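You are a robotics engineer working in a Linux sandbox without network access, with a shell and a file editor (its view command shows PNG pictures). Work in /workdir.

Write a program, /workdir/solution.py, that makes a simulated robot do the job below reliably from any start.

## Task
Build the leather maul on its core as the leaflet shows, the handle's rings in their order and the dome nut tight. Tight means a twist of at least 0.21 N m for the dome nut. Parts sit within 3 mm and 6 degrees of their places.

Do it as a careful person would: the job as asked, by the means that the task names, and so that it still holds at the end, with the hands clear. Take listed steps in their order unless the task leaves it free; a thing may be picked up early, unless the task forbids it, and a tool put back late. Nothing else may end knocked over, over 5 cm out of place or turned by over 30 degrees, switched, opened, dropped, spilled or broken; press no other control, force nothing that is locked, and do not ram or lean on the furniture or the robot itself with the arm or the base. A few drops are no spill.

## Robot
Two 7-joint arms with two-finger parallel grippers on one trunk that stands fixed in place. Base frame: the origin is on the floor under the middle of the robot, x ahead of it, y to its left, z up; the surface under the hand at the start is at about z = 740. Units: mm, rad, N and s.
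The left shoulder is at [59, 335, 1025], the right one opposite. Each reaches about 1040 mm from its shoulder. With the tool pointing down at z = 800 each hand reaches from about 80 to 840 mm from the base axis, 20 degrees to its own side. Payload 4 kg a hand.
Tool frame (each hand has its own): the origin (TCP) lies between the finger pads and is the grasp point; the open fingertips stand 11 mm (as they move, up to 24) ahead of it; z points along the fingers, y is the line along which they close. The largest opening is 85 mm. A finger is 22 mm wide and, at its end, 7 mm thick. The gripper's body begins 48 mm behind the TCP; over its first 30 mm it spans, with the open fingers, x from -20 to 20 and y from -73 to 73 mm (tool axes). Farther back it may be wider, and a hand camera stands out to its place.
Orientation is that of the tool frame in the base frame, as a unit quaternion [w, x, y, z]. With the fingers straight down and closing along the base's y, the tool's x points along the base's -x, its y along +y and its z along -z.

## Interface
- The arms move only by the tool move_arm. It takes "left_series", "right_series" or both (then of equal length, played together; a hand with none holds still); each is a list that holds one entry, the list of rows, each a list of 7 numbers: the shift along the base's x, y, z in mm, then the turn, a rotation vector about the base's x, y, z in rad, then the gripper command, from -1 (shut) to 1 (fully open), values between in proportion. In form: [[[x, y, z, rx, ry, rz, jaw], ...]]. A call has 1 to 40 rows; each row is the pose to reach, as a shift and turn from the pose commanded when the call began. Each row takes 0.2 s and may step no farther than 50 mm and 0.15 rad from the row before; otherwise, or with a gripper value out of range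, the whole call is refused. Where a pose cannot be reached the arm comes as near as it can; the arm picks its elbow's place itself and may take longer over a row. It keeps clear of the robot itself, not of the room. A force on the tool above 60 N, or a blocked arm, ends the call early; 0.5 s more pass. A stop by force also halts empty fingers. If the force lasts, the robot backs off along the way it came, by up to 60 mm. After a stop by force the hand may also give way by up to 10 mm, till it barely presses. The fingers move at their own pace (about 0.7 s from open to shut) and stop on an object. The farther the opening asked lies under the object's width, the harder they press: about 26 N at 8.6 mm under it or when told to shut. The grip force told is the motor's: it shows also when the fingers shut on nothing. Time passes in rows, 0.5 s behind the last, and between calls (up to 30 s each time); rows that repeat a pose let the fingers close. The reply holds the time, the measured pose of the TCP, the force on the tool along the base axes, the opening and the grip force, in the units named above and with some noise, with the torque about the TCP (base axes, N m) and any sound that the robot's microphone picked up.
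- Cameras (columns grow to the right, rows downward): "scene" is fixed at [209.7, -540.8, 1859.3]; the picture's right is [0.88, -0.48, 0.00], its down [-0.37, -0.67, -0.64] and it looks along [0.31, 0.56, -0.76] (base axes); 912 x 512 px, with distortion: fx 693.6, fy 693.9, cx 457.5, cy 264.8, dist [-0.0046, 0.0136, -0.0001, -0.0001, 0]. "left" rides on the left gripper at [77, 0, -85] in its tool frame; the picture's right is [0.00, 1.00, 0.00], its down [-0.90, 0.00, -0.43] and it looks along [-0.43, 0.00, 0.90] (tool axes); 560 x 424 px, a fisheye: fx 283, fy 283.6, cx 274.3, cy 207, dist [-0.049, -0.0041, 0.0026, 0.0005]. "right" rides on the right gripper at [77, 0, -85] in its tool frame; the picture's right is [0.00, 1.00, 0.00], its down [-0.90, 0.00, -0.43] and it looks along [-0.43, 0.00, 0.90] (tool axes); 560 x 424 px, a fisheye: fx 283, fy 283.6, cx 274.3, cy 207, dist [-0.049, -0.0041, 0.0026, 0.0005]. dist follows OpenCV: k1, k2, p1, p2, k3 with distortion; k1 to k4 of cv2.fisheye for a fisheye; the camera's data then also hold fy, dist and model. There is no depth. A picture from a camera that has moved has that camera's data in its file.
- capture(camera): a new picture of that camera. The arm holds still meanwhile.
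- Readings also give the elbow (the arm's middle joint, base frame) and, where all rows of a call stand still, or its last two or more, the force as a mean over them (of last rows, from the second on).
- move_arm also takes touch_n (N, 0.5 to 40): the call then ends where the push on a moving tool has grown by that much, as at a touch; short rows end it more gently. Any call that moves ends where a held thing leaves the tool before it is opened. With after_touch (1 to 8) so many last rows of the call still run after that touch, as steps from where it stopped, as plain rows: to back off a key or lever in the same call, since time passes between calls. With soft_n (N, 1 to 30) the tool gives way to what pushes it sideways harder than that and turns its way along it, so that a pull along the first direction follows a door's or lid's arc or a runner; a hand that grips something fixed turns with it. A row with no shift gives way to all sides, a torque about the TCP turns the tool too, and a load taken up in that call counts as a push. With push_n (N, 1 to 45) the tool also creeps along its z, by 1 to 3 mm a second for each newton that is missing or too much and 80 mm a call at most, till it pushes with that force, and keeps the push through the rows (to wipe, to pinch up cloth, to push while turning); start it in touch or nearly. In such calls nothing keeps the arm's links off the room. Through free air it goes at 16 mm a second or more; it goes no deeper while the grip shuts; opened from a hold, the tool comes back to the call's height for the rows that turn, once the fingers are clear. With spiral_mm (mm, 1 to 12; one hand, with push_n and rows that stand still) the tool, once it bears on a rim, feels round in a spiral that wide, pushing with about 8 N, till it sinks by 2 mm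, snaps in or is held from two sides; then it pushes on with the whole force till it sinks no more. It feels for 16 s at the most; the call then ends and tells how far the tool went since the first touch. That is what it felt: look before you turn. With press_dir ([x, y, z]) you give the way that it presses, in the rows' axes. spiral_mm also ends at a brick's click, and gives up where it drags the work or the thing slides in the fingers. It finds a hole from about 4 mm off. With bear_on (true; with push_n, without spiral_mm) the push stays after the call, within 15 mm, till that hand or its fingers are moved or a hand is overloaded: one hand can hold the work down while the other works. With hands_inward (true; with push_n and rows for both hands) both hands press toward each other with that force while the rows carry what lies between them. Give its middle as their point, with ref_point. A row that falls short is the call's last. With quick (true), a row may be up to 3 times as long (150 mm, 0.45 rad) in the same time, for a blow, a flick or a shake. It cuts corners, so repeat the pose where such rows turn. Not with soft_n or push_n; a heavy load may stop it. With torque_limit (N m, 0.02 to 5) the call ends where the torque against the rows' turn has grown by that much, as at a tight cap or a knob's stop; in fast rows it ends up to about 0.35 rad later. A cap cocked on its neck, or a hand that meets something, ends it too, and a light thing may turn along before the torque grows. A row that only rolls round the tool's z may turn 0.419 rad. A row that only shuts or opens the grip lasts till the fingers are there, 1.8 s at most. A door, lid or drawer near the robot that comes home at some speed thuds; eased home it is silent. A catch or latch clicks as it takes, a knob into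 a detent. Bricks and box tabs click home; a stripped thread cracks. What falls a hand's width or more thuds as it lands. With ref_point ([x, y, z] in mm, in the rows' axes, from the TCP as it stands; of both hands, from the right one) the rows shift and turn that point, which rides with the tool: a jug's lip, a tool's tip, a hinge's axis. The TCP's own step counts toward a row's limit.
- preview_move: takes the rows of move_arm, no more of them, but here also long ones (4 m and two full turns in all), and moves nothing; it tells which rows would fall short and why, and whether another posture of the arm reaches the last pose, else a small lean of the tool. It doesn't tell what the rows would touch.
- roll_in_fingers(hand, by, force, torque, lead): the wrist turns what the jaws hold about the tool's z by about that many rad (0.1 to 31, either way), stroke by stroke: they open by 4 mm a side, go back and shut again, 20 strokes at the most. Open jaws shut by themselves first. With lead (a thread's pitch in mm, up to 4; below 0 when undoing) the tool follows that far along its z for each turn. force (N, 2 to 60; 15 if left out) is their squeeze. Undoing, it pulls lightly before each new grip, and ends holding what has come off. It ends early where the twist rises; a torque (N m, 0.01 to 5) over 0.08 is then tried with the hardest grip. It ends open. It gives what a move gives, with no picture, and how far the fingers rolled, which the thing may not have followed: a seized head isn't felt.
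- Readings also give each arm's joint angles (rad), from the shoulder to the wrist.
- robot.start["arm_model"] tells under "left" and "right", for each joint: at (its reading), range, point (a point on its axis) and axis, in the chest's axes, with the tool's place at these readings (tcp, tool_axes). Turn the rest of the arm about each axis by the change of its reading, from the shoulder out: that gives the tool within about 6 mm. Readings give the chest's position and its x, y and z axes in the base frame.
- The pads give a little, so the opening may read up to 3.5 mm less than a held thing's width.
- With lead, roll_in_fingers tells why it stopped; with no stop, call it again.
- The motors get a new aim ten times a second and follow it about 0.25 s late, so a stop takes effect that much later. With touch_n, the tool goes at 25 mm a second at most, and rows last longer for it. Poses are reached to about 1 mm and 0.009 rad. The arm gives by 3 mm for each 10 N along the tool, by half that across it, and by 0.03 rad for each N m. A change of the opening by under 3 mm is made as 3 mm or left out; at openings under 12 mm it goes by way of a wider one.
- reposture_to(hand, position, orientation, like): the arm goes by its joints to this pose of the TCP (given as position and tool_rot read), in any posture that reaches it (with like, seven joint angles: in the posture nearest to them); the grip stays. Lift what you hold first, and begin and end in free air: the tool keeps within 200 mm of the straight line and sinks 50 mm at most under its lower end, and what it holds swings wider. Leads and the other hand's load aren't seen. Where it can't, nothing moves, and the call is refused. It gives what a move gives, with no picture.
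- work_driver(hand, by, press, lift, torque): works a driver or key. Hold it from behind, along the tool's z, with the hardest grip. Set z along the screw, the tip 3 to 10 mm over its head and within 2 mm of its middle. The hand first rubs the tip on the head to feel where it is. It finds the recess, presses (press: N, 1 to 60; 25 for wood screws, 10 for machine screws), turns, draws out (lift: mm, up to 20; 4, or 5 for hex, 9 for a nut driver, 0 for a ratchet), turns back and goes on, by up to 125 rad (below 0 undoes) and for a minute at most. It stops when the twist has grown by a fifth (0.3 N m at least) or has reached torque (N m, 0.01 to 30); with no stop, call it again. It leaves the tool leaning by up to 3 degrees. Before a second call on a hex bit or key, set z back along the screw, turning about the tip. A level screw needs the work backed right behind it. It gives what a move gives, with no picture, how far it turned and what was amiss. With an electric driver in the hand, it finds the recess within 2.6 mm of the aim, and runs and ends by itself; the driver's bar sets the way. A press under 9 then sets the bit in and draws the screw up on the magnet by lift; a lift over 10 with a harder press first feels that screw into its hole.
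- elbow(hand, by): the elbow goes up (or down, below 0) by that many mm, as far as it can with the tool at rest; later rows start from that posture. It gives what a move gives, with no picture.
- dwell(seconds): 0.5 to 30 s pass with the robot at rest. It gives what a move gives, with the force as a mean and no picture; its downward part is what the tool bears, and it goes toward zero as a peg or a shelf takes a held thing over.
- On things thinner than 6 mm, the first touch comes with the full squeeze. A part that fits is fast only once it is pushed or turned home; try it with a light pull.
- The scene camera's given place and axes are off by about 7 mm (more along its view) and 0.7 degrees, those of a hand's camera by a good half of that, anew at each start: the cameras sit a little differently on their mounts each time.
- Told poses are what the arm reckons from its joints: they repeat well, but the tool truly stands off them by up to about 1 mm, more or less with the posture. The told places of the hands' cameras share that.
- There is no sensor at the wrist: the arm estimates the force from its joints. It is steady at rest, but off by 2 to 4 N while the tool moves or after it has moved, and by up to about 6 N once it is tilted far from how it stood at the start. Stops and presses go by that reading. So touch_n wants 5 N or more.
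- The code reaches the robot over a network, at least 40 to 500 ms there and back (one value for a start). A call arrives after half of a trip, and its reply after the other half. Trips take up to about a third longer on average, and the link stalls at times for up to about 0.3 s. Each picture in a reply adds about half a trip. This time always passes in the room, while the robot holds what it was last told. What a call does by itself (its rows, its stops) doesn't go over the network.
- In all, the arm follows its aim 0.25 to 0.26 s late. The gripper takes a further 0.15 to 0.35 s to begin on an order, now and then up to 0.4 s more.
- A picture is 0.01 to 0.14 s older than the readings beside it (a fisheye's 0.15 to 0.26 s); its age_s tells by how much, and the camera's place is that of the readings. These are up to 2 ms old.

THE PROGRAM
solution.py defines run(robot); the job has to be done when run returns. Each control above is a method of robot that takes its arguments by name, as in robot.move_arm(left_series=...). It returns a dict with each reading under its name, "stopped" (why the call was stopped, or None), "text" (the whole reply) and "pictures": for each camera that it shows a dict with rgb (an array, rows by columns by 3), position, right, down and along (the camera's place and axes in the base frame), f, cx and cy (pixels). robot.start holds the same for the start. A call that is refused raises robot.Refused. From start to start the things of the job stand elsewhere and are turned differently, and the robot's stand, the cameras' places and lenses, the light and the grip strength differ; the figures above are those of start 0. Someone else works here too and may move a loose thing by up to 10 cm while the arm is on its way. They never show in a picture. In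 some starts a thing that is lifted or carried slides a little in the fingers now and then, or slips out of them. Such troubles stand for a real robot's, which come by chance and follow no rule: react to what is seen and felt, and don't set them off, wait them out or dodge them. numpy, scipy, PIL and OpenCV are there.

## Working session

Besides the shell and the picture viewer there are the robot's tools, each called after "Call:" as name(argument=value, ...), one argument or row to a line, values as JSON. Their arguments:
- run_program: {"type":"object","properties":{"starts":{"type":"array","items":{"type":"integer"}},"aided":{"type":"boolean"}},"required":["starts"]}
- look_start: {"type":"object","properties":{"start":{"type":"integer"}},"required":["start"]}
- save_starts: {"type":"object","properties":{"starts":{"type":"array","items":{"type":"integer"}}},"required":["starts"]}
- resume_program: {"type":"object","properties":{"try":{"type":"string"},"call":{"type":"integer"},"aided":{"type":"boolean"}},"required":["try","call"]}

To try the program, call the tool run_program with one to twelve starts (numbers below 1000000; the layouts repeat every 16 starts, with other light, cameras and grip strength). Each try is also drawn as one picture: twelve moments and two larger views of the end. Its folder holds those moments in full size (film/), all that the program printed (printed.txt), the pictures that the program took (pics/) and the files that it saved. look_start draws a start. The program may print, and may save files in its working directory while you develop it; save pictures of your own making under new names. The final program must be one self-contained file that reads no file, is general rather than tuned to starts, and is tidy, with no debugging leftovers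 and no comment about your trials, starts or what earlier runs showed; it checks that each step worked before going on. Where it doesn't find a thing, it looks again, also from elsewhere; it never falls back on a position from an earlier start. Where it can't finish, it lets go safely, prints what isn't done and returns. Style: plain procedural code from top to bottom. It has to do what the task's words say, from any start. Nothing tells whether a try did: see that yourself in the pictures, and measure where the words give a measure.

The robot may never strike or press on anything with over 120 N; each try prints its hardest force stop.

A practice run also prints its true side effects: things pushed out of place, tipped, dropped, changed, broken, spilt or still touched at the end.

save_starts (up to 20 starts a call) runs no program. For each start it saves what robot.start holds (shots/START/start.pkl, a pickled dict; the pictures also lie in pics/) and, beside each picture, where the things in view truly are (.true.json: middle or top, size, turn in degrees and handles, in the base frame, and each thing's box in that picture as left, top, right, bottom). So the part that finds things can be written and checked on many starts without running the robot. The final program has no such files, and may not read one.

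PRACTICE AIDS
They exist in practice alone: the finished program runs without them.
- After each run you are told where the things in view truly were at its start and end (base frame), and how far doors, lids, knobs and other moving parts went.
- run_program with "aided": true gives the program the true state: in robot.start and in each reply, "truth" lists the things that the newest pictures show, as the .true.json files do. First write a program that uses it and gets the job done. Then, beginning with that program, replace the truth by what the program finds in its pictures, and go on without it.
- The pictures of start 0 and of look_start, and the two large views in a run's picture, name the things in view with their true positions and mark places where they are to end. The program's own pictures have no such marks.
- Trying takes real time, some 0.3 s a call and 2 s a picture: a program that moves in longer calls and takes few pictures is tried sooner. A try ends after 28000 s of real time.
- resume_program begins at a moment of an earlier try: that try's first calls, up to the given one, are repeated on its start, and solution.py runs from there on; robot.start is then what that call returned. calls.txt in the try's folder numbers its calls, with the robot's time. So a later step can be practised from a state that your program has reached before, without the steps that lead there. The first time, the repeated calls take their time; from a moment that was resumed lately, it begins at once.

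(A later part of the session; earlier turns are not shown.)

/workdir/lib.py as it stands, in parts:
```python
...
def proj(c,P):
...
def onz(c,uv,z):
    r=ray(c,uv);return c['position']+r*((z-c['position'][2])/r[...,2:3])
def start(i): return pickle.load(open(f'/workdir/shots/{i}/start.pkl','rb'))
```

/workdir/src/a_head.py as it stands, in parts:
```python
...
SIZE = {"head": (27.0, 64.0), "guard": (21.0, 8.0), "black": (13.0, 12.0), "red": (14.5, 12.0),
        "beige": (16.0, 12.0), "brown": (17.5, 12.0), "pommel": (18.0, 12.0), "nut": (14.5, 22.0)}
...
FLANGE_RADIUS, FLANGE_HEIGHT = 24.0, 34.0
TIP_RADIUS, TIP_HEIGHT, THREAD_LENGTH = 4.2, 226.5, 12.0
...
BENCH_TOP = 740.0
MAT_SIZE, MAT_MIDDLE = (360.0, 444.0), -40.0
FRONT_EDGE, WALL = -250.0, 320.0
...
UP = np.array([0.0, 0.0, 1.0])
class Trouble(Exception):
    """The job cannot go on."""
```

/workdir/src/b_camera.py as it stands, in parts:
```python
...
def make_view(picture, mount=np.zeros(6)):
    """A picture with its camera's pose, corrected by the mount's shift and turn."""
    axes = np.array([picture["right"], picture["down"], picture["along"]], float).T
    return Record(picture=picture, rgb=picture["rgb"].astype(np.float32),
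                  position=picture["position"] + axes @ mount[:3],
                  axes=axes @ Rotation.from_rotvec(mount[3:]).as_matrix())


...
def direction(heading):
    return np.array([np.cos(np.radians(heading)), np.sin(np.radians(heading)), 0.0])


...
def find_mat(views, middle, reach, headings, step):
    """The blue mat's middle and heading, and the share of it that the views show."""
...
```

```bash
cd /workdir; python3 - <<'E'
from lib import *
from scipy.optimize import least_squares
for i,px in ((10,[(309,145),(493,146),(276,12),(499,12)]),(2,[(540,207),(715,309),(606,72),(823,129)]),(8,[(543,226),(659,377),(628,97),(794,225)])):
    c=start(i)['pictures']['scene'];a,b=onz(c,px[0],740),onz(c,px[1],740);u=(b-a)/np.linalg.norm(b-a);n=np.cross([0,0,1],u)
    r=least_squares(lambda p:np.r_[proj(c,b+n*p[0]+[0,0,p[1]])-px[3],(proj(c,a+n*p[0]+[0,0,p[1]])-px[2])*(i!=2)],[100,250]);print(np.linalg.norm(b-a),r.x,np.degrees(np.arctan2(*r.x)),r.fun)
c=start(12)['pictures']['scene'];px=[(577,369),(686,508),(654,256),(793,391)];a,b=onz(c,px[0],740),onz(c,px[1],740);u=(b-a)/np.linalg.norm(b-a);n=np.cross([0,0,1],u)
r=least_squares(lambda p:np.r_[proj(c,b+n*p[0]+[0,0,p[1]])-px[3],proj(c,a+n*p[0]+[0,0,p[1]])-px[2]],[100,250]);print(a,b,r.x,np.degrees(np.arctan2(*r.x)),r.fun)
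E
cat > src/c_arm.py <<'E'


# ---------------------------------------------------------------- the arm and the hand

def tool_axes(heading, lean):
    """The tool's axes as columns; works on arrays of headings and leans."""
    heading, lean = np.broadcast_arrays(np.radians(heading), np.radians(lean))
    c, s = np.cos(heading), np.sin(heading)
    x = np.stack([np.cos(lean) * c, np.cos(lean) * s, np.sin(lean)], -1)
    y = np.stack([s, -c, 0 * c], -1)
    return np.stack([x, y, np.cross(x, y)], -1)


def fingertip_reach(gap):
    """How far the fingertips stand ahead of the TCP at this opening."""
    return np.sqrt(57.15 ** 2 - (gap / 2 - 4.9) ** 2) - 32.0


def hand_spheres(gap):
    """Spheres (x, y, z, radius in the tool frame) that cover the hand."""
    tip, pad = fingertip_reach(gap), gap / 2
    spheres = []
    for side in (-1, 1):
        spheres += [(x, side * (pad + 3.5), tip - 3.5, 4) for x in (-8, -4, 0, 4, 8)]
        spheres += [(x, side * (pad + 6.5), tip - z, 7) for x in (-5, 5) for z in (12, 21, 30, 39)]
        low, high = np.array([pad + 21, tip - 50]), np.array([58 + gap / 17, -64])
        for y, z in (low, (low + high) / 2, high, (pad + 4, -32), (30, -62)):
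            spheres += [(x, side * y, z, 12) for x in (-9, 9)]
    spheres += [(0, 0, -66, 20), (0, 0, -88, 24), (-43, 0, -96, 21), (-43, 0, -112, 21),
                (52, 0, -116, 10), (82, 0, -101, 25)]
    spheres += [(0, 0, z, 44) for z in (-122, -150, -180, -210, -240, -270)]
    spheres += [(64, y, -158, 22) for y in (-28, 0, 28)]
    return np.array(spheres, float)


def make_arm(start, hand):
    """The arm's kinematic model in the base frame, with the pose and opening it is told to hold."""
    model = start["arm_model"][hand]
    chest, chest_axes = np.array(start["chest position"]), np.array(start["chest axes"]).T
    axes = np.array(model["axis"]) @ chest_axes.T
    arm = Record(hand=hand, at=np.array(model["at"]), limits=np.array(model["range"]),
                 points=np.array(model["point"]) @ chest_axes.T + chest,
                 axes=axes / np.linalg.norm(axes, axis=1, keepdims=True),
                 tcp=chest_axes @ model["tcp"] + chest,
                 tool=chest_axes @ np.array(model["tool_axes"]).T, gap=85.0)
    take_reading(arm, start)
    # Headings are counted so that the last joint is in the middle of its range when the
    # hand's camera faces away from the shoulder.
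    roll = np.degrees(arm.axes[6, 2] * arm.at[6])
    arm.pose = np.array([*arm.position, outward(arm, arm.position) + roll, 0.0])
    adopt_reading(arm)
    return arm


def outward(arm, point):
    """The heading from the arm's shoulder to a point."""
    return np.degrees(np.arctan2(point[1] - arm.points[0, 1], point[0] - arm.points[0, 0]))


def take_reading(arm, reply):
    w, x, y, z = reply[arm.hand + "_tool_rot"]
    arm.position = np.array(reply[arm.hand + "_position"])
    arm.rotation = Rotation.from_quat([x, y, z, w]).as_matrix()
    arm.joints = np.array(reply[arm.hand + "_joint angles"])
    arm.opening = reply[arm.hand + "_finger_gap"]


def adopt_reading(arm):
    """Take the measured pose for the commanded one."""
    heading = np.degrees(np.arctan2(arm.rotation[0, 1], -arm.rotation[1, 1]))
    heading += 360 * round((arm.pose[3] - heading) / 360)
    lean = np.degrees(np.arctan2(arm.rotation[2, 0], -arm.rotation[2, 2]))
    arm.pose = np.array([*arm.position, heading, lean])
    arm.told_rotation = arm.rotation


def forward(arm, joints):
    """TCP, tool axes, joint points and joint axes for rows of joint angles."""
    turn = np.tile(np.eye(3), (len(joints), 1, 1))
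    shift = np.zeros((len(joints), 3))
    points, axes = [], []
    for point, axis, change in zip(arm.points, arm.axes, (joints - arm.at).T):
        points.append(turn @ point + shift)
        axes.append(turn @ axis)
        turn = turn @ Rotation.from_rotvec(change[:, None] * axis).as_matrix()
        shift = points[-1] - turn @ point
    return turn @ arm.tcp + shift, turn @ arm.tool, np.stack(points, 1), np.stack(axes, 1)


def follow(arm, joints, poses, swivel=0.0):
    """Joint angles after a short step to the poses, by least joint motion, and the miss in mm.

    A swivel (rad) also swings the elbow round the line from shoulder to wrist."""
    wanted = tool_axes(poses[:, 3], poses[:, 4])
    for attempt in range(4):
        tcp, tool, points, axes = forward(arm, joints)
        twist = Rotation.from_matrix(wanted @ tool.transpose(0, 2, 1)).as_rotvec()
        miss = np.hstack([(poses[:, :3] - tcp) / 300, twist])
        if attempt == 3:
            return joints, 300 * np.linalg.norm(miss, axis=1)
        rates = np.concatenate([np.cross(axes, poses[:, None, :3] - points) / 300, axes], 2)
        square = rates.transpose(0, 2, 1) @ rates + 1e-3 * np.eye(6)
        change = (rates @ np.linalg.solve(square, miss[..., None]))[..., 0]
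        if swivel and attempt == 0:
            idle = np.linalg.svd(rates)[0][:, :, 6]
            change += swivel * idle * np.sign(idle[:, :1] * arm.axes[0, 2])
        joints = joints + np.clip(change, -0.4, 0.4)


def arm_spheres(arm, joints, gap):
    """Centres and radii of spheres that cover the arm and its hand, for rows of joint angles."""
    tcp, tool, points, _ = forward(arm, joints)
    hand = hand_spheres(gap)
    shoulder, elbow, wrist = points[:, 1], points[:, 3], points[:, 5]
    links = [shoulder + (elbow - shoulder) * t for t in (0.4, 0.7, 1.0)]
    links += [elbow + (wrist - elbow) * t for t in (0.25, 0.5, 0.75, 1.0)]
    centres = np.concatenate([tcp[:, None] + hand[:, :3] @ tool.transpose(0, 2, 1),
                              np.stack(links, 1)], 1)
    return centres, np.r_[hand[:, 3], 70, 75, 80, 70, 60, 60, 60]


# ---------------------------------------------------------------- keeping clear

def on_bench(job, points):
    """Back, left and up from the foot of the core."""
    offset = points - [job.core[0], job.core[1], job.top]
    return offset @ direction(job.heading), offset @ direction(job.heading + 90), offset[..., 2]


def bench_point(job, back, left, up=0.0):
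    foot = np.array([job.core[0], job.core[1], job.top])
    return foot + back * direction(job.heading) + left * direction(job.heading + 90) + up * UP


def outside(*distances):
    """Distance from the body that lies where all these signed distances are negative."""
    distances = np.stack(np.broadcast_arrays(*distances))
    return np.linalg.norm(np.maximum(distances, 0), axis=0) + np.minimum(distances.max(0), 0)


def clearance(job, centres, radii, spare=None):
    """The least room round the spheres (last axis), leaving the part `spare` out of account."""
    back, left, up = on_bench(job, centres)
    foot, slant = job.leaflet
    behind = (back - foot) * np.cos(np.radians(slant)) + left * np.sin(np.radians(slant))
    fixed = [WALL - 8 - left,
             outside(0.34 * up - 0.94 * behind + 0.0, up - 300, -left - 250) - 8,
             outside(0.34 * up - 0.94 * (back - 135), up - 300, left + 270) - 5,
             outside(up - 26, left + 275),
             outside(abs(back) - 41, abs(left) - 51, up - 12),
             outside(abs(back - 15) - 46, abs(left) - 31, up - FLANGE_HEIGHT),
             np.where(radii > 10, outside(up, FRONT_EDGE - back), 1e3)]
    axis = np.hypot(back, left)
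    fixed.append(outside(axis - 5, up - TIP_HEIGHT))
    height = FLANGE_HEIGHT
    for kind in job.built:
        height += SIZE[kind][1]
        fixed.append(outside(axis - SIZE[kind][0], up - height))
    for part in job.parts:
        if part is not spare:
            apart = np.linalg.norm(centres[..., :2] - part.place[:2], axis=-1)
            fixed.append(outside(apart - SIZE[part.kind][0], up - SIZE[part.kind][1]))
    for centre, radius in zip(*job.idle_arm):
        fixed.append(np.linalg.norm(centres - centre, axis=-1) - radius - 20)
    return (np.min(fixed, axis=0) - radii).min(-1)


def rehearse(job, arm, routes, gap, spare=None):
    """Play routes (route, waypoint, pose) on the model from where the arm stands.

    Gives for each route the least clearance and the least margin to a joint's end (rad), which
    is negative where the arm would fall short."""
    routes = np.asarray(routes, float)
    joints = np.tile(arm.joints, (len(routes), 1))
    last = np.tile(arm.pose, (len(routes), 1))
    room, margin = np.full(len(routes), 1e3), np.full(len(routes), 1e3)
    for goal in routes.transpose(1, 0, 2):
        count = int(np.ceil((abs(goal - last) / [40, 40, 40, 12, 8]).max())) + 1
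        for t in np.linspace(0, 1, count + 1)[1:]:
            joints, miss = follow(arm, joints, last + (goal - last) * t)
            to_end = np.minimum(joints - arm.limits[:, 0], arm.limits[:, 1] - joints).min(1)
            margin = np.minimum(margin, np.where(miss < 2, to_end, -1))
            room = np.minimum(room, clearance(job, *arm_spheres(arm, joints, gap), spare))
        last = goal
    return room, margin


# ---------------------------------------------------------------- moving

def send(job, arm, rows, **options):
    reply = job.robot.move_arm(**{arm.hand + "_series": [np.asarray(rows, float).tolist()]}, **options)
    take_reading(arm, reply)
    return reply


def jaw(gap):
    return float(np.clip(gap / 42.6 - 1, -1, 1))


def move(job, pose, gap=None, step=40.0, hold=1, arm=None, **options):
    """Go straight to a pose, by `step` mm a row at most.  Gives the reason for a stop, or None."""
    arm = arm or job.arm
    arm.gap = arm.gap if gap is None else gap
    pose = np.array(pose, float)
    while True:
        way = pose - arm.pose
        count = int(np.ceil(max(np.linalg.norm(way[:3]) / step, np.hypot(*way[3:]) / 7, 1)))
        shares = np.minimum(np.arange(1, count + hold + 1) / count, 1)[:40]
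        poses = arm.pose + shares[:, None] * way
        wanted = tool_axes(poses[:, 3], poses[:, 4])
        turns = Rotation.from_matrix(wanted @ arm.told_rotation.T).as_rotvec()
        rows = np.c_[poses[:, :3] - arm.pose[:3], turns, np.full(len(poses), jaw(arm.gap))]
        stopped = send(job, arm, rows, **options)["stopped"]
        if stopped and "row's line" in stopped:
            share = (arm.position - arm.pose[:3]) @ way[:3] / max(way[:3] @ way[:3], 1e-6)
            arm.pose = arm.pose + np.clip(share, 0, 1) * way
        else:
            arm.pose = poses[-1]
        arm.told_rotation = tool_axes(*arm.pose[3:])
        twist = Rotation.from_matrix(arm.rotation @ arm.told_rotation.T).magnitude()
        astray = np.linalg.norm(arm.position - arm.pose[:3]) > 1.2 or twist > 0.01
        if astray or (stopped and "measured one" in stopped):
            adopt_reading(arm)
        if stopped or shares[-1] == 1:
            return stopped


def raised(pose, by):
    return np.array(pose, float) + [0, 0, by, 0, 0]


def at_height(pose, z):
    return np.array([pose[0], pose[1], z, pose[3], pose[4]])


def route_to(job, pose, height):
    """Up to the travelling height, across, and down to the pose."""
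    height = max(height, pose[2])
    return [at_height(job.arm.pose, max(height, job.arm.pose[2])), at_height(pose, height), pose]


def travel(job, route):
    """Follow a route through free air."""
    for pose in route:
        if abs(pose - job.arm.pose).max() > 0.01:
            stopped = move(job, pose)
            if stopped or np.linalg.norm(job.arm.position - pose[:3]) > 10:
                raise Trouble(f"the arm did not get through ({stopped or 'out of reach'})")


def elbow_lean(arm, joints):
    """How far (mm) the elbow stands to the left of the upright plane through shoulder and wrist."""
    points = forward(arm, joints)[2][0]
    return (points[3] - points[1]) @ direction(outward(arm, points[5]) + 90)


def set_elbow(job):
    """Bring the elbow up and a little away from the wall, if it has strayed from there."""
    arm = job.arm
    joints = arm.joints[None]
    if abs(elbow_lean(arm, joints) - ELBOW_LEAN) < 20:
        return
    for _ in range(60):
        wrong = elbow_lean(arm, joints) - ELBOW_LEAN
        tries = [follow(arm, joints, arm.pose[None], swivel)[0] for swivel in (-0.03, 0.03)]
        best = min(tries, key=lambda tried: abs(elbow_lean(arm, tried) - ELBOW_LEAN))
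        if abs(elbow_lean(arm, best) - ELBOW_LEAN) >= abs(wrong):
            break
        joints = best
    x, y, z, w = Rotation.from_matrix(tool_axes(*arm.pose[3:])).as_quat().tolist()
    try:
        reply = job.robot.reposture_to(hand=arm.hand, position=arm.pose[:3].tolist(),
                                       orientation=[w, x, y, z], like=joints[0].tolist())
    except job.robot.Refused:
        return
    take_reading(arm, reply)
    adopt_reading(arm)


def park(job, arm):
    """Draw the idle arm back to where it is farthest from the work."""
    shoulder, now = arm.points[0], outward(arm, arm.position)
    poses = [[*(shoulder + 340 * direction(way))[:2], 1150, arm.pose[3] + way - now, 0]
             for way in np.arange(-60, 61, 10)]
    room, margin = rehearse(job, arm, np.array(poses)[:, None], arm.gap)
    other = job.arm.points[0]
    lane = np.linspace(other, bench_point(job, -100, -200), 8)[:, :2]
    apart = np.linalg.norm(np.array(poses)[:, None, :2] - lane, axis=2).min(1)
    best = np.argmax(np.minimum(apart, 450) + np.minimum(room, 60) * 10 - 1e4 * (margin < 0.01))
    move(job, poses[best], arm=arm)
    centres, radii = arm_spheres(arm, arm.joints[None], arm.gap)
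    job.idle_arm = (centres[0, radii > 20], radii[radii > 20])
E
echo '
ELBOW_LEAN = -30.0' >> src/a_head.py
cat > src/survey_dev.py <<'E'
import pickle
np.set_printoptions(precision=2,suppress=True,linewidth=200)
LOG=[]
def snap(job,tag):
    r=job.robot.capture(camera=job.arm.hand)
    LOG.append(dict(tag=tag,picture=r['pictures'][job.arm.hand],truth=r.get('truth'),position=job.arm.position,rotation=job.arm.rotation,pose=job.arm.pose,joints=job.arm.joints,gap=job.arm.gap))
def run(robot):
    job=Record(robot=robot,top=BENCH_TOP,built=[],parts=[],idle_arm=([],[]),leaflet=(200,0))
    vs=[make_view(p) for p in robot.start['pictures'].values()]
    p,h,sh=find_mat(vs,(500,0),700,np.arange(-90,90,3),8)
    p,h,sh=find_mat(vs,p,30,h+np.arange(-4,4.1,.5),3)
    job.core=(p-MAT_MIDDLE*direction(h))[:2];job.heading=h
    arms=sorted((make_arm(robot.start,hand) for hand in ('left','right')),key=lambda a:np.linalg.norm(a.points[0,:2]-job.core))
    job.arm=arms[0]
    park(job,arms[1]);print('parked',arms[1].pose,arms[1].position,arms[1].joints)
    print('elbow',elbow_lean(job.arm,job.arm.joints[None]))
    first=True
    for back,left,up,turn,lean in [(-110,90,290,0,24),(-110,-110,290,-25,24),(50,-100,280,0,24),(50,100,280,25,24),(0,0,255,0,24),(-30,0,255,0,24),(0,30,255,0,24),(0,0,265,0,0),(0,0,265,90,0),(0,0,265,-90,0)]:
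        q=bench_point(job,back,left,up);pose=np.array([*q,outward(job.arm,q)+turn,lean])
        route=route_to(job,pose,0)
        ro,ma=rehearse(job,job.arm,[route],85)
        if ro[0]>10 and ma[0]>0.01:
            travel(job,route)
            if first: set_elbow(job);first=False
            snap(job,'survey')
        print(pose,ro,ma,job.arm.position-pose[:3],job.arm.joints,'elbow',round(elbow_lean(job.arm,job.arm.joints[None])))
    pickle.dump(dict(log=LOG,core=job.core,heading=h,hand=job.arm.hand),open('log.pkl','wb'))
E
cat src/a_head.py src/b_camera.py src/c_arm.py src/survey_dev.py > solution.py
```

```text
433.3991390408919 [165.48 244.48] 34.092538396742896 [ 2.38  0.68  0.55 -0.66]
398.39575782273096 [166.25 256.73] 32.926027604085995 [-0.  0.  0. -0.]
416.4028224167771 [146.83 257.84] 29.65931312251087 [-0.22 -0.14  0.25  0.1 ]
[753.51 -85.2  740.  ] [ 775.96 -482.51  740.  ] [160.14 249.11] 32.73452133810234 [-0.93 -6.42  0.29  6.84]
```

Call:
run_program(
  starts=[7,15],
  aided=true,
)

```text
start 7: the program ran to its end; ended at 4 s after 1 calls; force stops 0; side effects: none; picture: runs/009_start7/film.png
truly, at the start (base frame, mm): nylon maul head middle [836.0, 184.0, 772.0], turned -142.0 degrees; brass guard middle [587.0, 284.0, 744.0], turned -79.0 degrees; black leather ring middle [477.0, 72.0, 746.0], turned -172.0 degrees; red leather ring middle [741.0, 144.0, 746.0], turned -125.0 degrees; beige leather ring middle [704.0, 327.0, 746.0], turned 153.0 degrees; brown leather ring middle [545.0, 95.0, 746.0], turned -92.0 degrees; brown leather ring middle [700.0, 391.0, 746.0], turned 109.0 degrees; beige leather ring middle [773.0, 298.0, 746.0], turned -7.0 degrees; red leather ring middle [492.0, 248.0, 746.0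], turned -117.0 degrees; black leather ring middle [533.0, 167.0, 746.0], turned 28.0 degrees; steel pommel middle [538.0, 0.0, 746.0], turned -166.0 degrees; dome nut middle [694.0, 78.0, 751.0], turned 62.0 degrees; brass k type middle [538.0, -70.0, 751.0], turned -90.0 degrees; brass i type middle [538.0, -125.0, 751.0], turned -90.0 degrees
truly, at the end (base frame, mm): nylon maul head middle [836.0, 184.0, 772.0], turned -142.0 degrees; brass guard middle [587.0, 284.0, 744.0], turned -79.0 degrees; black leather ring middle [477.0, 72.0, 746.0], turned -172.0 degrees; red leather ring middle [741.0, 144.0, 746.0], turned -125.0 degrees; beige leather ring middle [704.0, 327.0, 746.0], turned 153.0 degrees; brown leather ring middle [545.0, 95.0, 746.0], turned -92.0 degrees; brown leather ring middle [700.0, 391.0, 746.0], turned 109.0 degrees; beige leather ring middle [773.0, 298.0, 746.0], turned -7.0 degrees; red leather ring middle [492.0, 248.0, 746.0], turned -117.0 degrees; black leather ring middle [533.0, 167.0, 746.0], turned 28.0 degrees; steel pommel middle [538.0, 0.0, 746.0], turned -166.0 degrees; dome nut middle [694.0, 78.0, 751.0], turned 62.0 degrees
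parked [ 229.83 -624.56 1150.     77.09    0.  ] [ 229.4 -624.5 1150. ] [-0.12  0.07  1.03  1.49 -0.06  1.62  2.49]
elbow 148.4101875065074
[ 579.    305.   1030.     -2.75   24.  ] [-24.46] [0.32] [-135.8    9.5   76.6] [ 2.17 -0.45  1.64  1.51  0.46  1.59  2.63] elbow 148
[ 579.    105.   1030.    -48.43   24.  ] [-24.46] [0.12] [-135.8  209.5   76.6] [ 2.17 -0.45  1.64  1.51  0.46  1.59  2.63] elbow 148
[ 739.    115.   1020.    -17.56   24.  ] [-24.46] [-0.18] [-295.8  199.5   86.6] [ 2.17 -0.45  1.64  1.51  0.46  1.59  2.63] elbow 148
[ 739.    315.   1020.     23.74   24.  ] [-24.46] [-0.08] [-295.8   -0.5   86.6] [ 2.17 -0.45  1.64  1.51  0.46  1.59  2.63] elbow 148
[689.   215.   995.   -10.35  24.  ] [-24.46] [-0.01] [-245.8   99.5  111.6] [ 2.17 -0.45  1.64  1.51  0.46  1.59  2.63] elbow 148
[659.   215.   995.   -10.86  24.  ] [-24.46] [0.01] [-215.8   99.5  111.6] [ 2.17 -0.45  1.64  1.51  0.46  1.59  2.63] elbow 148
[689.   245.   995.    -7.69  24.  ] [-24.46] [0.04] [-245.8   69.5  111.6] [ 2.17 -0.45  1.64  1.51  0.46  1.59  2.63] elbow 148
[ 689.    215.   1005.    -10.35    0.  ] [-24.46] [-0.11] [-245.8   99.5  101.6] [ 2.17 -0.45  1.64  1.51  0.46  1.59  2.63] elbow 148
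[ 689.    215.   1005.     79.65    0.  ] [-24.46] [-0.19] [-245.8   99.5  101.6] [ 2.17 -0.45  1.64  1.51  0.46  1.59  2.63] elbow 148
[ 689.    215.   1005.   -100.35    0.  ] [-24.46] [-0.03] [-245.8   99.5  101.6] [ 2.17 -0.45  1.64  1.51  0.46  1.59  2.63] elbow 148

start 15: the program ran to its end; ended at 36 s after 24 calls; force stops 0; side effects: none; picture: runs/009_start15/film.png
truly, at the start (base frame, mm): nylon maul head middle [610.0, -173.0, 772.0], turned -60.0 degrees; brass guard middle [645.0, -256.0, 744.0], turned -99.0 degrees; black leather ring middle [557.0, -393.0, 746.0], turned 56.0 degrees; red leather ring middle [792.0, -346.0, 746.0], turned -92.0 degrees; beige leather ring middle [877.0, -358.0, 746.0], turned -159.0 degrees; brown leather ring middle [776.0, -204.0, 746.0], turned 80.0 degrees; brown leather ring middle [589.0, -543.0, 746.0], turned -97.0 degrees; beige leather ring middle [849.0, -250.0, 746.0], turned -59.0 degrees; red leather ring middle [650.0, -490.0, 746.0], turned -151.0 degrees; black leather ring middle [573.0, -280.0, 746.0], turned 103.0 degrees; steel pommel middle [522.0, -431.0, 746.0], turned -50.0 degrees; dome nut middle [534.0, -317.0, 751.0], turned -3.0 degrees; brass r type middle [423.0, -522.0, 751.0], turned -135.0 degrees; brass k type middle [366.0, -465.0, 751.0], turned -135.0 degrees; brass i type middle [327.0, -504.0, 751.0], turned -135.0 degrees; brass w type middle [480.0, -578.0, 751.0], turned -135.0 degrees
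truly, at the end (base frame, mm): nylon maul head middle [610.0, -173.0, 772.0], turned -60.0 degrees; brass guard middle [645.0, -256.0, 744.0], turned -99.0 degrees; black leather ring middle [557.0, -393.0, 746.0], turned 56.0 degrees; red leather ring middle [792.0, -346.0, 746.0], turned -92.0 degrees; beige leather ring middle [877.0, -358.0, 746.0], turned -159.0 degrees; brown leather ring middle [776.0, -204.0, 746.0], turned 80.0 degrees; brown leather ring middle [589.0, -543.0, 746.0], turned -97.0 degrees; beige leather ring middle [849.0, -250.0, 746.0], turned -59.0 degrees; red leather ring middle [650.0, -490.0, 746.0], turned -151.0 degrees; black leather ring middle [573.0, -280.0, 746.0], turned 103.0 degrees; steel pommel middle [522.0, -431.0, 746.0], turned -50.0 degrees; dome nut middle [534.0, -317.0, 751.0], turned -3.0 degrees; maul leaflet middle [910.0, -611.0, 873.0], turned -149.0 degrees; brass w type middle [480.0, -578.0, 751.0], turned -135.0 degrees; brass r type middle [423.0, -522.0, 751.0], turned -135.0 degrees; brass k type middle [366.0, -465.0, 751.0], turned -135.0 degrees
parked [ 320.29  111.36 1150.   -176.54    0.  ] [ 320.2  111.7 1150. ] [ 0.63  0.07 -0.07  1.46  0.    1.62  2.38]
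elbow 52.967751639704154
[ 660.51 -222.74 1030.     10.13   24.  ] [96.22] [0.47] [ 0.29  0.14 -0.2 ] [ 0.03  0.46 -0.24  1.41  0.16  0.86 -0.12] elbow -29
[ 519.09 -364.16 1030.    -29.24   24.  ] [87.42] [0.69] [-0.39 -1.04  0.  ] [ 0.08  0.15  0.01  1.84  0.3   0.82 -0.74] elbow 0
[ 639.3  -470.23 1020.    -13.6    24.  ] [69.28] [0.69] [-0.1  -0.97  0.1 ] [-0.28  0.43 -0.05  1.48  0.03  0.82 -0.02] elbow -7
[ 780.72 -328.8  1020.     25.1    24.  ] [40.71] [0.82] [-0.22 -0.2   0.7 ] [-0.2   0.8  -0.29  0.85  0.02  1.14  0.47] elbow -33
[ 674.66 -364.16  995.     -3.17   24.  ] [41.1] [0.82] [-0.26 -0.44  0.6 ] [-0.12  0.5  -0.08  1.46  0.06  0.78 -0.04] elbow -11
[ 653.44 -342.95  995.     -1.24   24.  ] [29.64] [0.99] [-0.54 -0.15 -0.2 ] [-0.09  0.45 -0.1   1.54  0.06  0.74 -0.04] elbow -12
[ 695.87 -342.95  995.     -1.16   24.  ] [22.97] [0.99] [-0.57 -0.25  0.1 ] [-0.08  0.54 -0.09  1.38  0.07  0.81 -0.04] elbow -12
[ 674.66 -364.16 1005.     -3.17    0.  ] [29.81] [0.48] [-0.46 -0.34  0.1 ] [-0.09  0.8  -0.07  0.78  0.04  1.56 -0.02] elbow -8
[ 674.66 -364.16 1005.     86.83    0.  ] [47.38] [0.47] [-0.86 -0.54 -0.3 ] [-0.18  0.83 -0.36  0.78  0.26  1.58  1.45] elbow -39
[ 674.66 -364.16 1005.    -93.17    0.  ] [47.38] [0.47] [-0.16  0.06  0.3 ] [ 0.02  0.79  0.23  0.8  -0.17  1.56 -1.49] elbow 24
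```

```bash
cd /workdir && ls -la . src runs && cat src/a_head.py src/b_camera.py
```

```text
.:
total 116
drwxr-xr-x  8 agent agent  4096 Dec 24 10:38 .
drwxr-xr-x 22 root  root   4096 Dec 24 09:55 ..
-rw-r--r--  1 agent agent   477 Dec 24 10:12 benchs.py
-rw-r--r--  1 agent agent  2817 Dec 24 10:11 cal0.py
-rw-r--r--  1 agent agent   577 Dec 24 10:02 cm.py
-rw-r--r--  1 agent agent  3904 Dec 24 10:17 dev.py
-rw-r--r--  1 agent agent  1431 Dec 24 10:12 g1.py
-rw-r--r--  1 agent agent  1040 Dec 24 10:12 g2.py
-rw-r--r--  1 agent agent  1521 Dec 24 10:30 k1.py
-rw-r--r--  1 agent agent  1438 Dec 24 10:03 lib.py
-rw-r--r--  1 agent agent   204 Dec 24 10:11 m0.pkl
-rw-r--r--  1 agent agent   661 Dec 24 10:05 m2.py
-rw-r--r--  1 agent agent   565 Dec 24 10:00 mont.py
drwxr-xr-x  2 agent agent  4096 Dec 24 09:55 pics
drwxr-xr-x 10 agent agent  4096 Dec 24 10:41 runs
drwxr-xr-x 38 agent agent  4096 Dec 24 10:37 shots
-rw-r--r--  1 agent agent   813 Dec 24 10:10 side.py
-rw-r--r--  1 agent agent 20917 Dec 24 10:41 solution.py
drwxr-xr-x  2 agent agent  4096 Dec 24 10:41 src
drwxr-xr-x  3 agent agent  4096 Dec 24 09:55 start0
-rw-r--r--  1 agent agent   644 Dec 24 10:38 t0.py
-rw-r--r--  1 agent agent  1225 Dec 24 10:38 t1.py
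-rw-r--r--  1 agent agent   448 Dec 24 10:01 tr.py
drwxr-xr-x  2 agent agent  4096 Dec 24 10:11 v

runs:
total 40
drwxr-xr-x 10 agent agent 4096 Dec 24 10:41 .
drwxr-xr-x  8 agent agent 4096 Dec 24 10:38 ..
drwxr-xr-x  3 agent agent 4096 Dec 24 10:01 002_start15
drwxr-xr-x  4 agent agent 4096 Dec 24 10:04 003_start0
drwxr-xr-x  4 agent agent 4096 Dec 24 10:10 004_start0
drwxr-xr-x  4 agent agent 4096 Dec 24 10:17 005_start0
drwxr-xr-x  4 agent agent 4096 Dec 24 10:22 006_start0
drwxr-xr-x  4 agent agent 4096 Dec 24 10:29 007_start0
drwxr-xr-x  4 agent agent 4096 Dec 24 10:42 009_start15
drwxr-xr-x  4 agent agent 4096 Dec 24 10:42 009_start7

src:
total 40
drwxr-xr-x 2 agent agent  4096 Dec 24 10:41 .
drwxr-xr-x 8 agent agent  4096 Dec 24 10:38 ..
-rw-r--r-- 1 agent agent  1410 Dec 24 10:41 a_head.py
-rw-r--r-- 1 agent agent  4299 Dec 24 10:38 b_camera.py
-rw-r--r-- 1 agent agent 13473 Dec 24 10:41 c_arm.py
-rw-r--r-- 1 agent agent  1735 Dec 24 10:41 survey_dev.py
"""Build the stacked leather maul on its core.

One hand does the work.  It leans so that its camera looks straight down and the core passes
between the gripper's body and the camera; so every part is led down the core to its place.
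Units: mm, degrees for headings and leans, N.  A pose is (x, y, z, heading, lean): the heading
is the side of the hand's camera, and the fingers lean toward it.
"""
from types import SimpleNamespace as Record

import cv2
import numpy as np
from scipy.optimize import least_squares
from scipy.spatial.transform import Rotation

# The parts (radius, height) and the leaflet's order.
SIZE = {"head": (27.0, 64.0), "guard": (21.0, 8.0), "black": (13.0, 12.0), "red": (14.5, 12.0),
        "beige": (16.0, 12.0), "brown": (17.5, 12.0), "pommel": (18.0, 12.0), "nut": (14.5, 22.0)}
ORDER = ["head", "guard", "black", "red", "beige", "brown", "brown", "beige", "red", "black",
         "pommel", "nut"]
HOLE_RADIUS = 5.2

# The core; heights are over the bench top.
FLANGE_RADIUS, FLANGE_HEIGHT = 24.0, 34.0
TIP_RADIUS, TIP_HEIGHT, THREAD_LENGTH = 4.2, 226.5, 12.0

# The workplace, from the core: "back" runs away from the bench's front edge, "left" to the wall.
BENCH_TOP = 740.0
MAT_SIZE, MAT_MIDDLE = (360.0, 444.0), -40.0
FRONT_EDGE, WALL = -250.0, 320.0

LEAN = 24.0
UP = np.array([0.0, 0.0, 1.0])


class Trouble(Exception):
    """The job cannot go on."""

ELBOW_LEAN = -30.0


# ---------------------------------------------------------------- cameras

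def make_view(picture, mount=np.zeros(6)):
    """A picture with its camera's pose, corrected by the mount's shift and turn."""
    axes = np.array([picture["right"], picture["down"], picture["along"]], float).T
    return Record(picture=picture, rgb=picture["rgb"].astype(np.float32),
                  position=picture["position"] + axes @ mount[:3],
                  axes=axes @ Rotation.from_rotvec(mount[3:]).as_matrix())


def project(view, points):
    """Pixels of points given in the base frame."""
    lens, k = view.picture, view.picture["dist"]
    x, y, z = np.moveaxis((points - view.position) @ view.axes, -1, 0)
    across = np.hypot(x, y) + 1e-9
    if lens["model"] == "fisheye":
        angle = np.arctan2(across, z)
        out = angle * np.polyval([k[3], k[2], k[1], k[0], 1.0], angle ** 2)
    else:
        slope = across / np.maximum(z, 1e-3)
        out = slope * np.polyval([k[4], k[1], k[0], 1.0], slope ** 2)
    return np.stack([lens["f"] * out * x / across + lens["cx"],
                     lens["fy"] * out * y / across + lens["cy"]], -1)


def colours_at(view, points):
    """Colours at a grid of points, and which of the points the picture covers."""
    pixels = np.clip(project(view, points), -1e4, 1e4).astype(np.float32)
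    u, v = pixels[..., 0], pixels[..., 1]
    rows, columns = view.rgb.shape[:2]
    seen = (u > 2) & (u < columns - 3) & (v > 2) & (v < rows - 3)
    if view.picture["model"] == "fisheye":
        seen &= np.hypot(u - view.picture["cx"], v - view.picture["cy"]) < 0.95 * view.picture["f"]
    return cv2.remap(view.rgb, u, v, cv2.INTER_CUBIC), seen


def flat_grid(middle, heading, half_sizes, step, height):
    """Level grid of points; its first index runs along the heading, its second to the left."""
    ahead, left = (np.arange(-half, half + step / 2, step) for half in half_sizes)
    c, s = np.cos(np.radians(heading)), np.sin(np.radians(heading))
    ahead, left = np.meshgrid(ahead, left, indexing="ij")
    return np.stack([middle[0] + c * ahead - s * left, middle[1] + s * ahead + c * left,
                     np.full(ahead.shape, float(height))], -1)


def direction(heading):
    return np.array([np.cos(np.radians(heading)), np.sin(np.radians(heading)), 0.0])


# ---------------------------------------------------------------- the workplace

def blueness(rgb):
    rgb = np.maximum(rgb, 0)
    return np.log((rgb[..., 2] + 5) / (rgb[..., 0] + 5))


def wood_blueness(view):
    """The blueness that the bench's wood has under this camera's colour cast."""
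    rgb = cv2.blur(view.rgb, (5, 5))[::4, ::4].reshape(-1, 3)
    low, middle = np.percentile(blueness(rgb[(rgb.mean(1) > 50) & (rgb.max(1) < 250)]), [5, 50])
    return max(low, middle - 0.45)


def find_mat(views, middle, reach, headings, step):
    """The blue mat's middle and heading, and the share of it that the views show."""
    ground = flat_grid(middle, 0, (reach + 320, reach + 320), step, BENCH_TOP)
    votes = np.zeros(ground.shape[:2], np.float32)
    for view in views:
        rgb, seen = colours_at(view, ground)
        blue = blueness(cv2.blur(rgb, (3, 3))) - wood_blueness(view)
        votes += seen * ((blue > 0.6) * 1.0 - (blue < 0.3))
    votes = np.clip(votes, -1, 1)
    inner = tuple(int(size / step / 2) * 2 + 1 for size in MAT_SIZE[::-1])
    outer = tuple(size + 2 * int(28 / step) for size in inner)
    best = None
    for heading in headings:
        grid = flat_grid(middle, heading, (reach + 320, reach + 320), step, BENCH_TOP)
        index = ((grid - ground[0, 0]) / step).astype(np.float32)
        turned = cv2.remap(votes, index[..., 1], index[..., 0], cv2.INTER_LINEAR)
        inside = cv2.boxFilter(turned, -1, inner, normalize=False, borderType=cv2.BORDER_CONSTANT)
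        around = cv2.boxFilter(turned, -1, outer, normalize=False, borderType=cv2.BORDER_CONSTANT)
        score = 2 * inside - around
        at = np.unravel_index(score.argmax(), score.shape)
        if best is None or score[at] > best[0]:
            best = (score[at], grid[at], heading, inside[at] / np.prod(inner))
    _, place, heading, share = best
    if direction(heading) @ place < 0:
        heading += 180
    return place, (heading + 180) % 360 - 180, share
```

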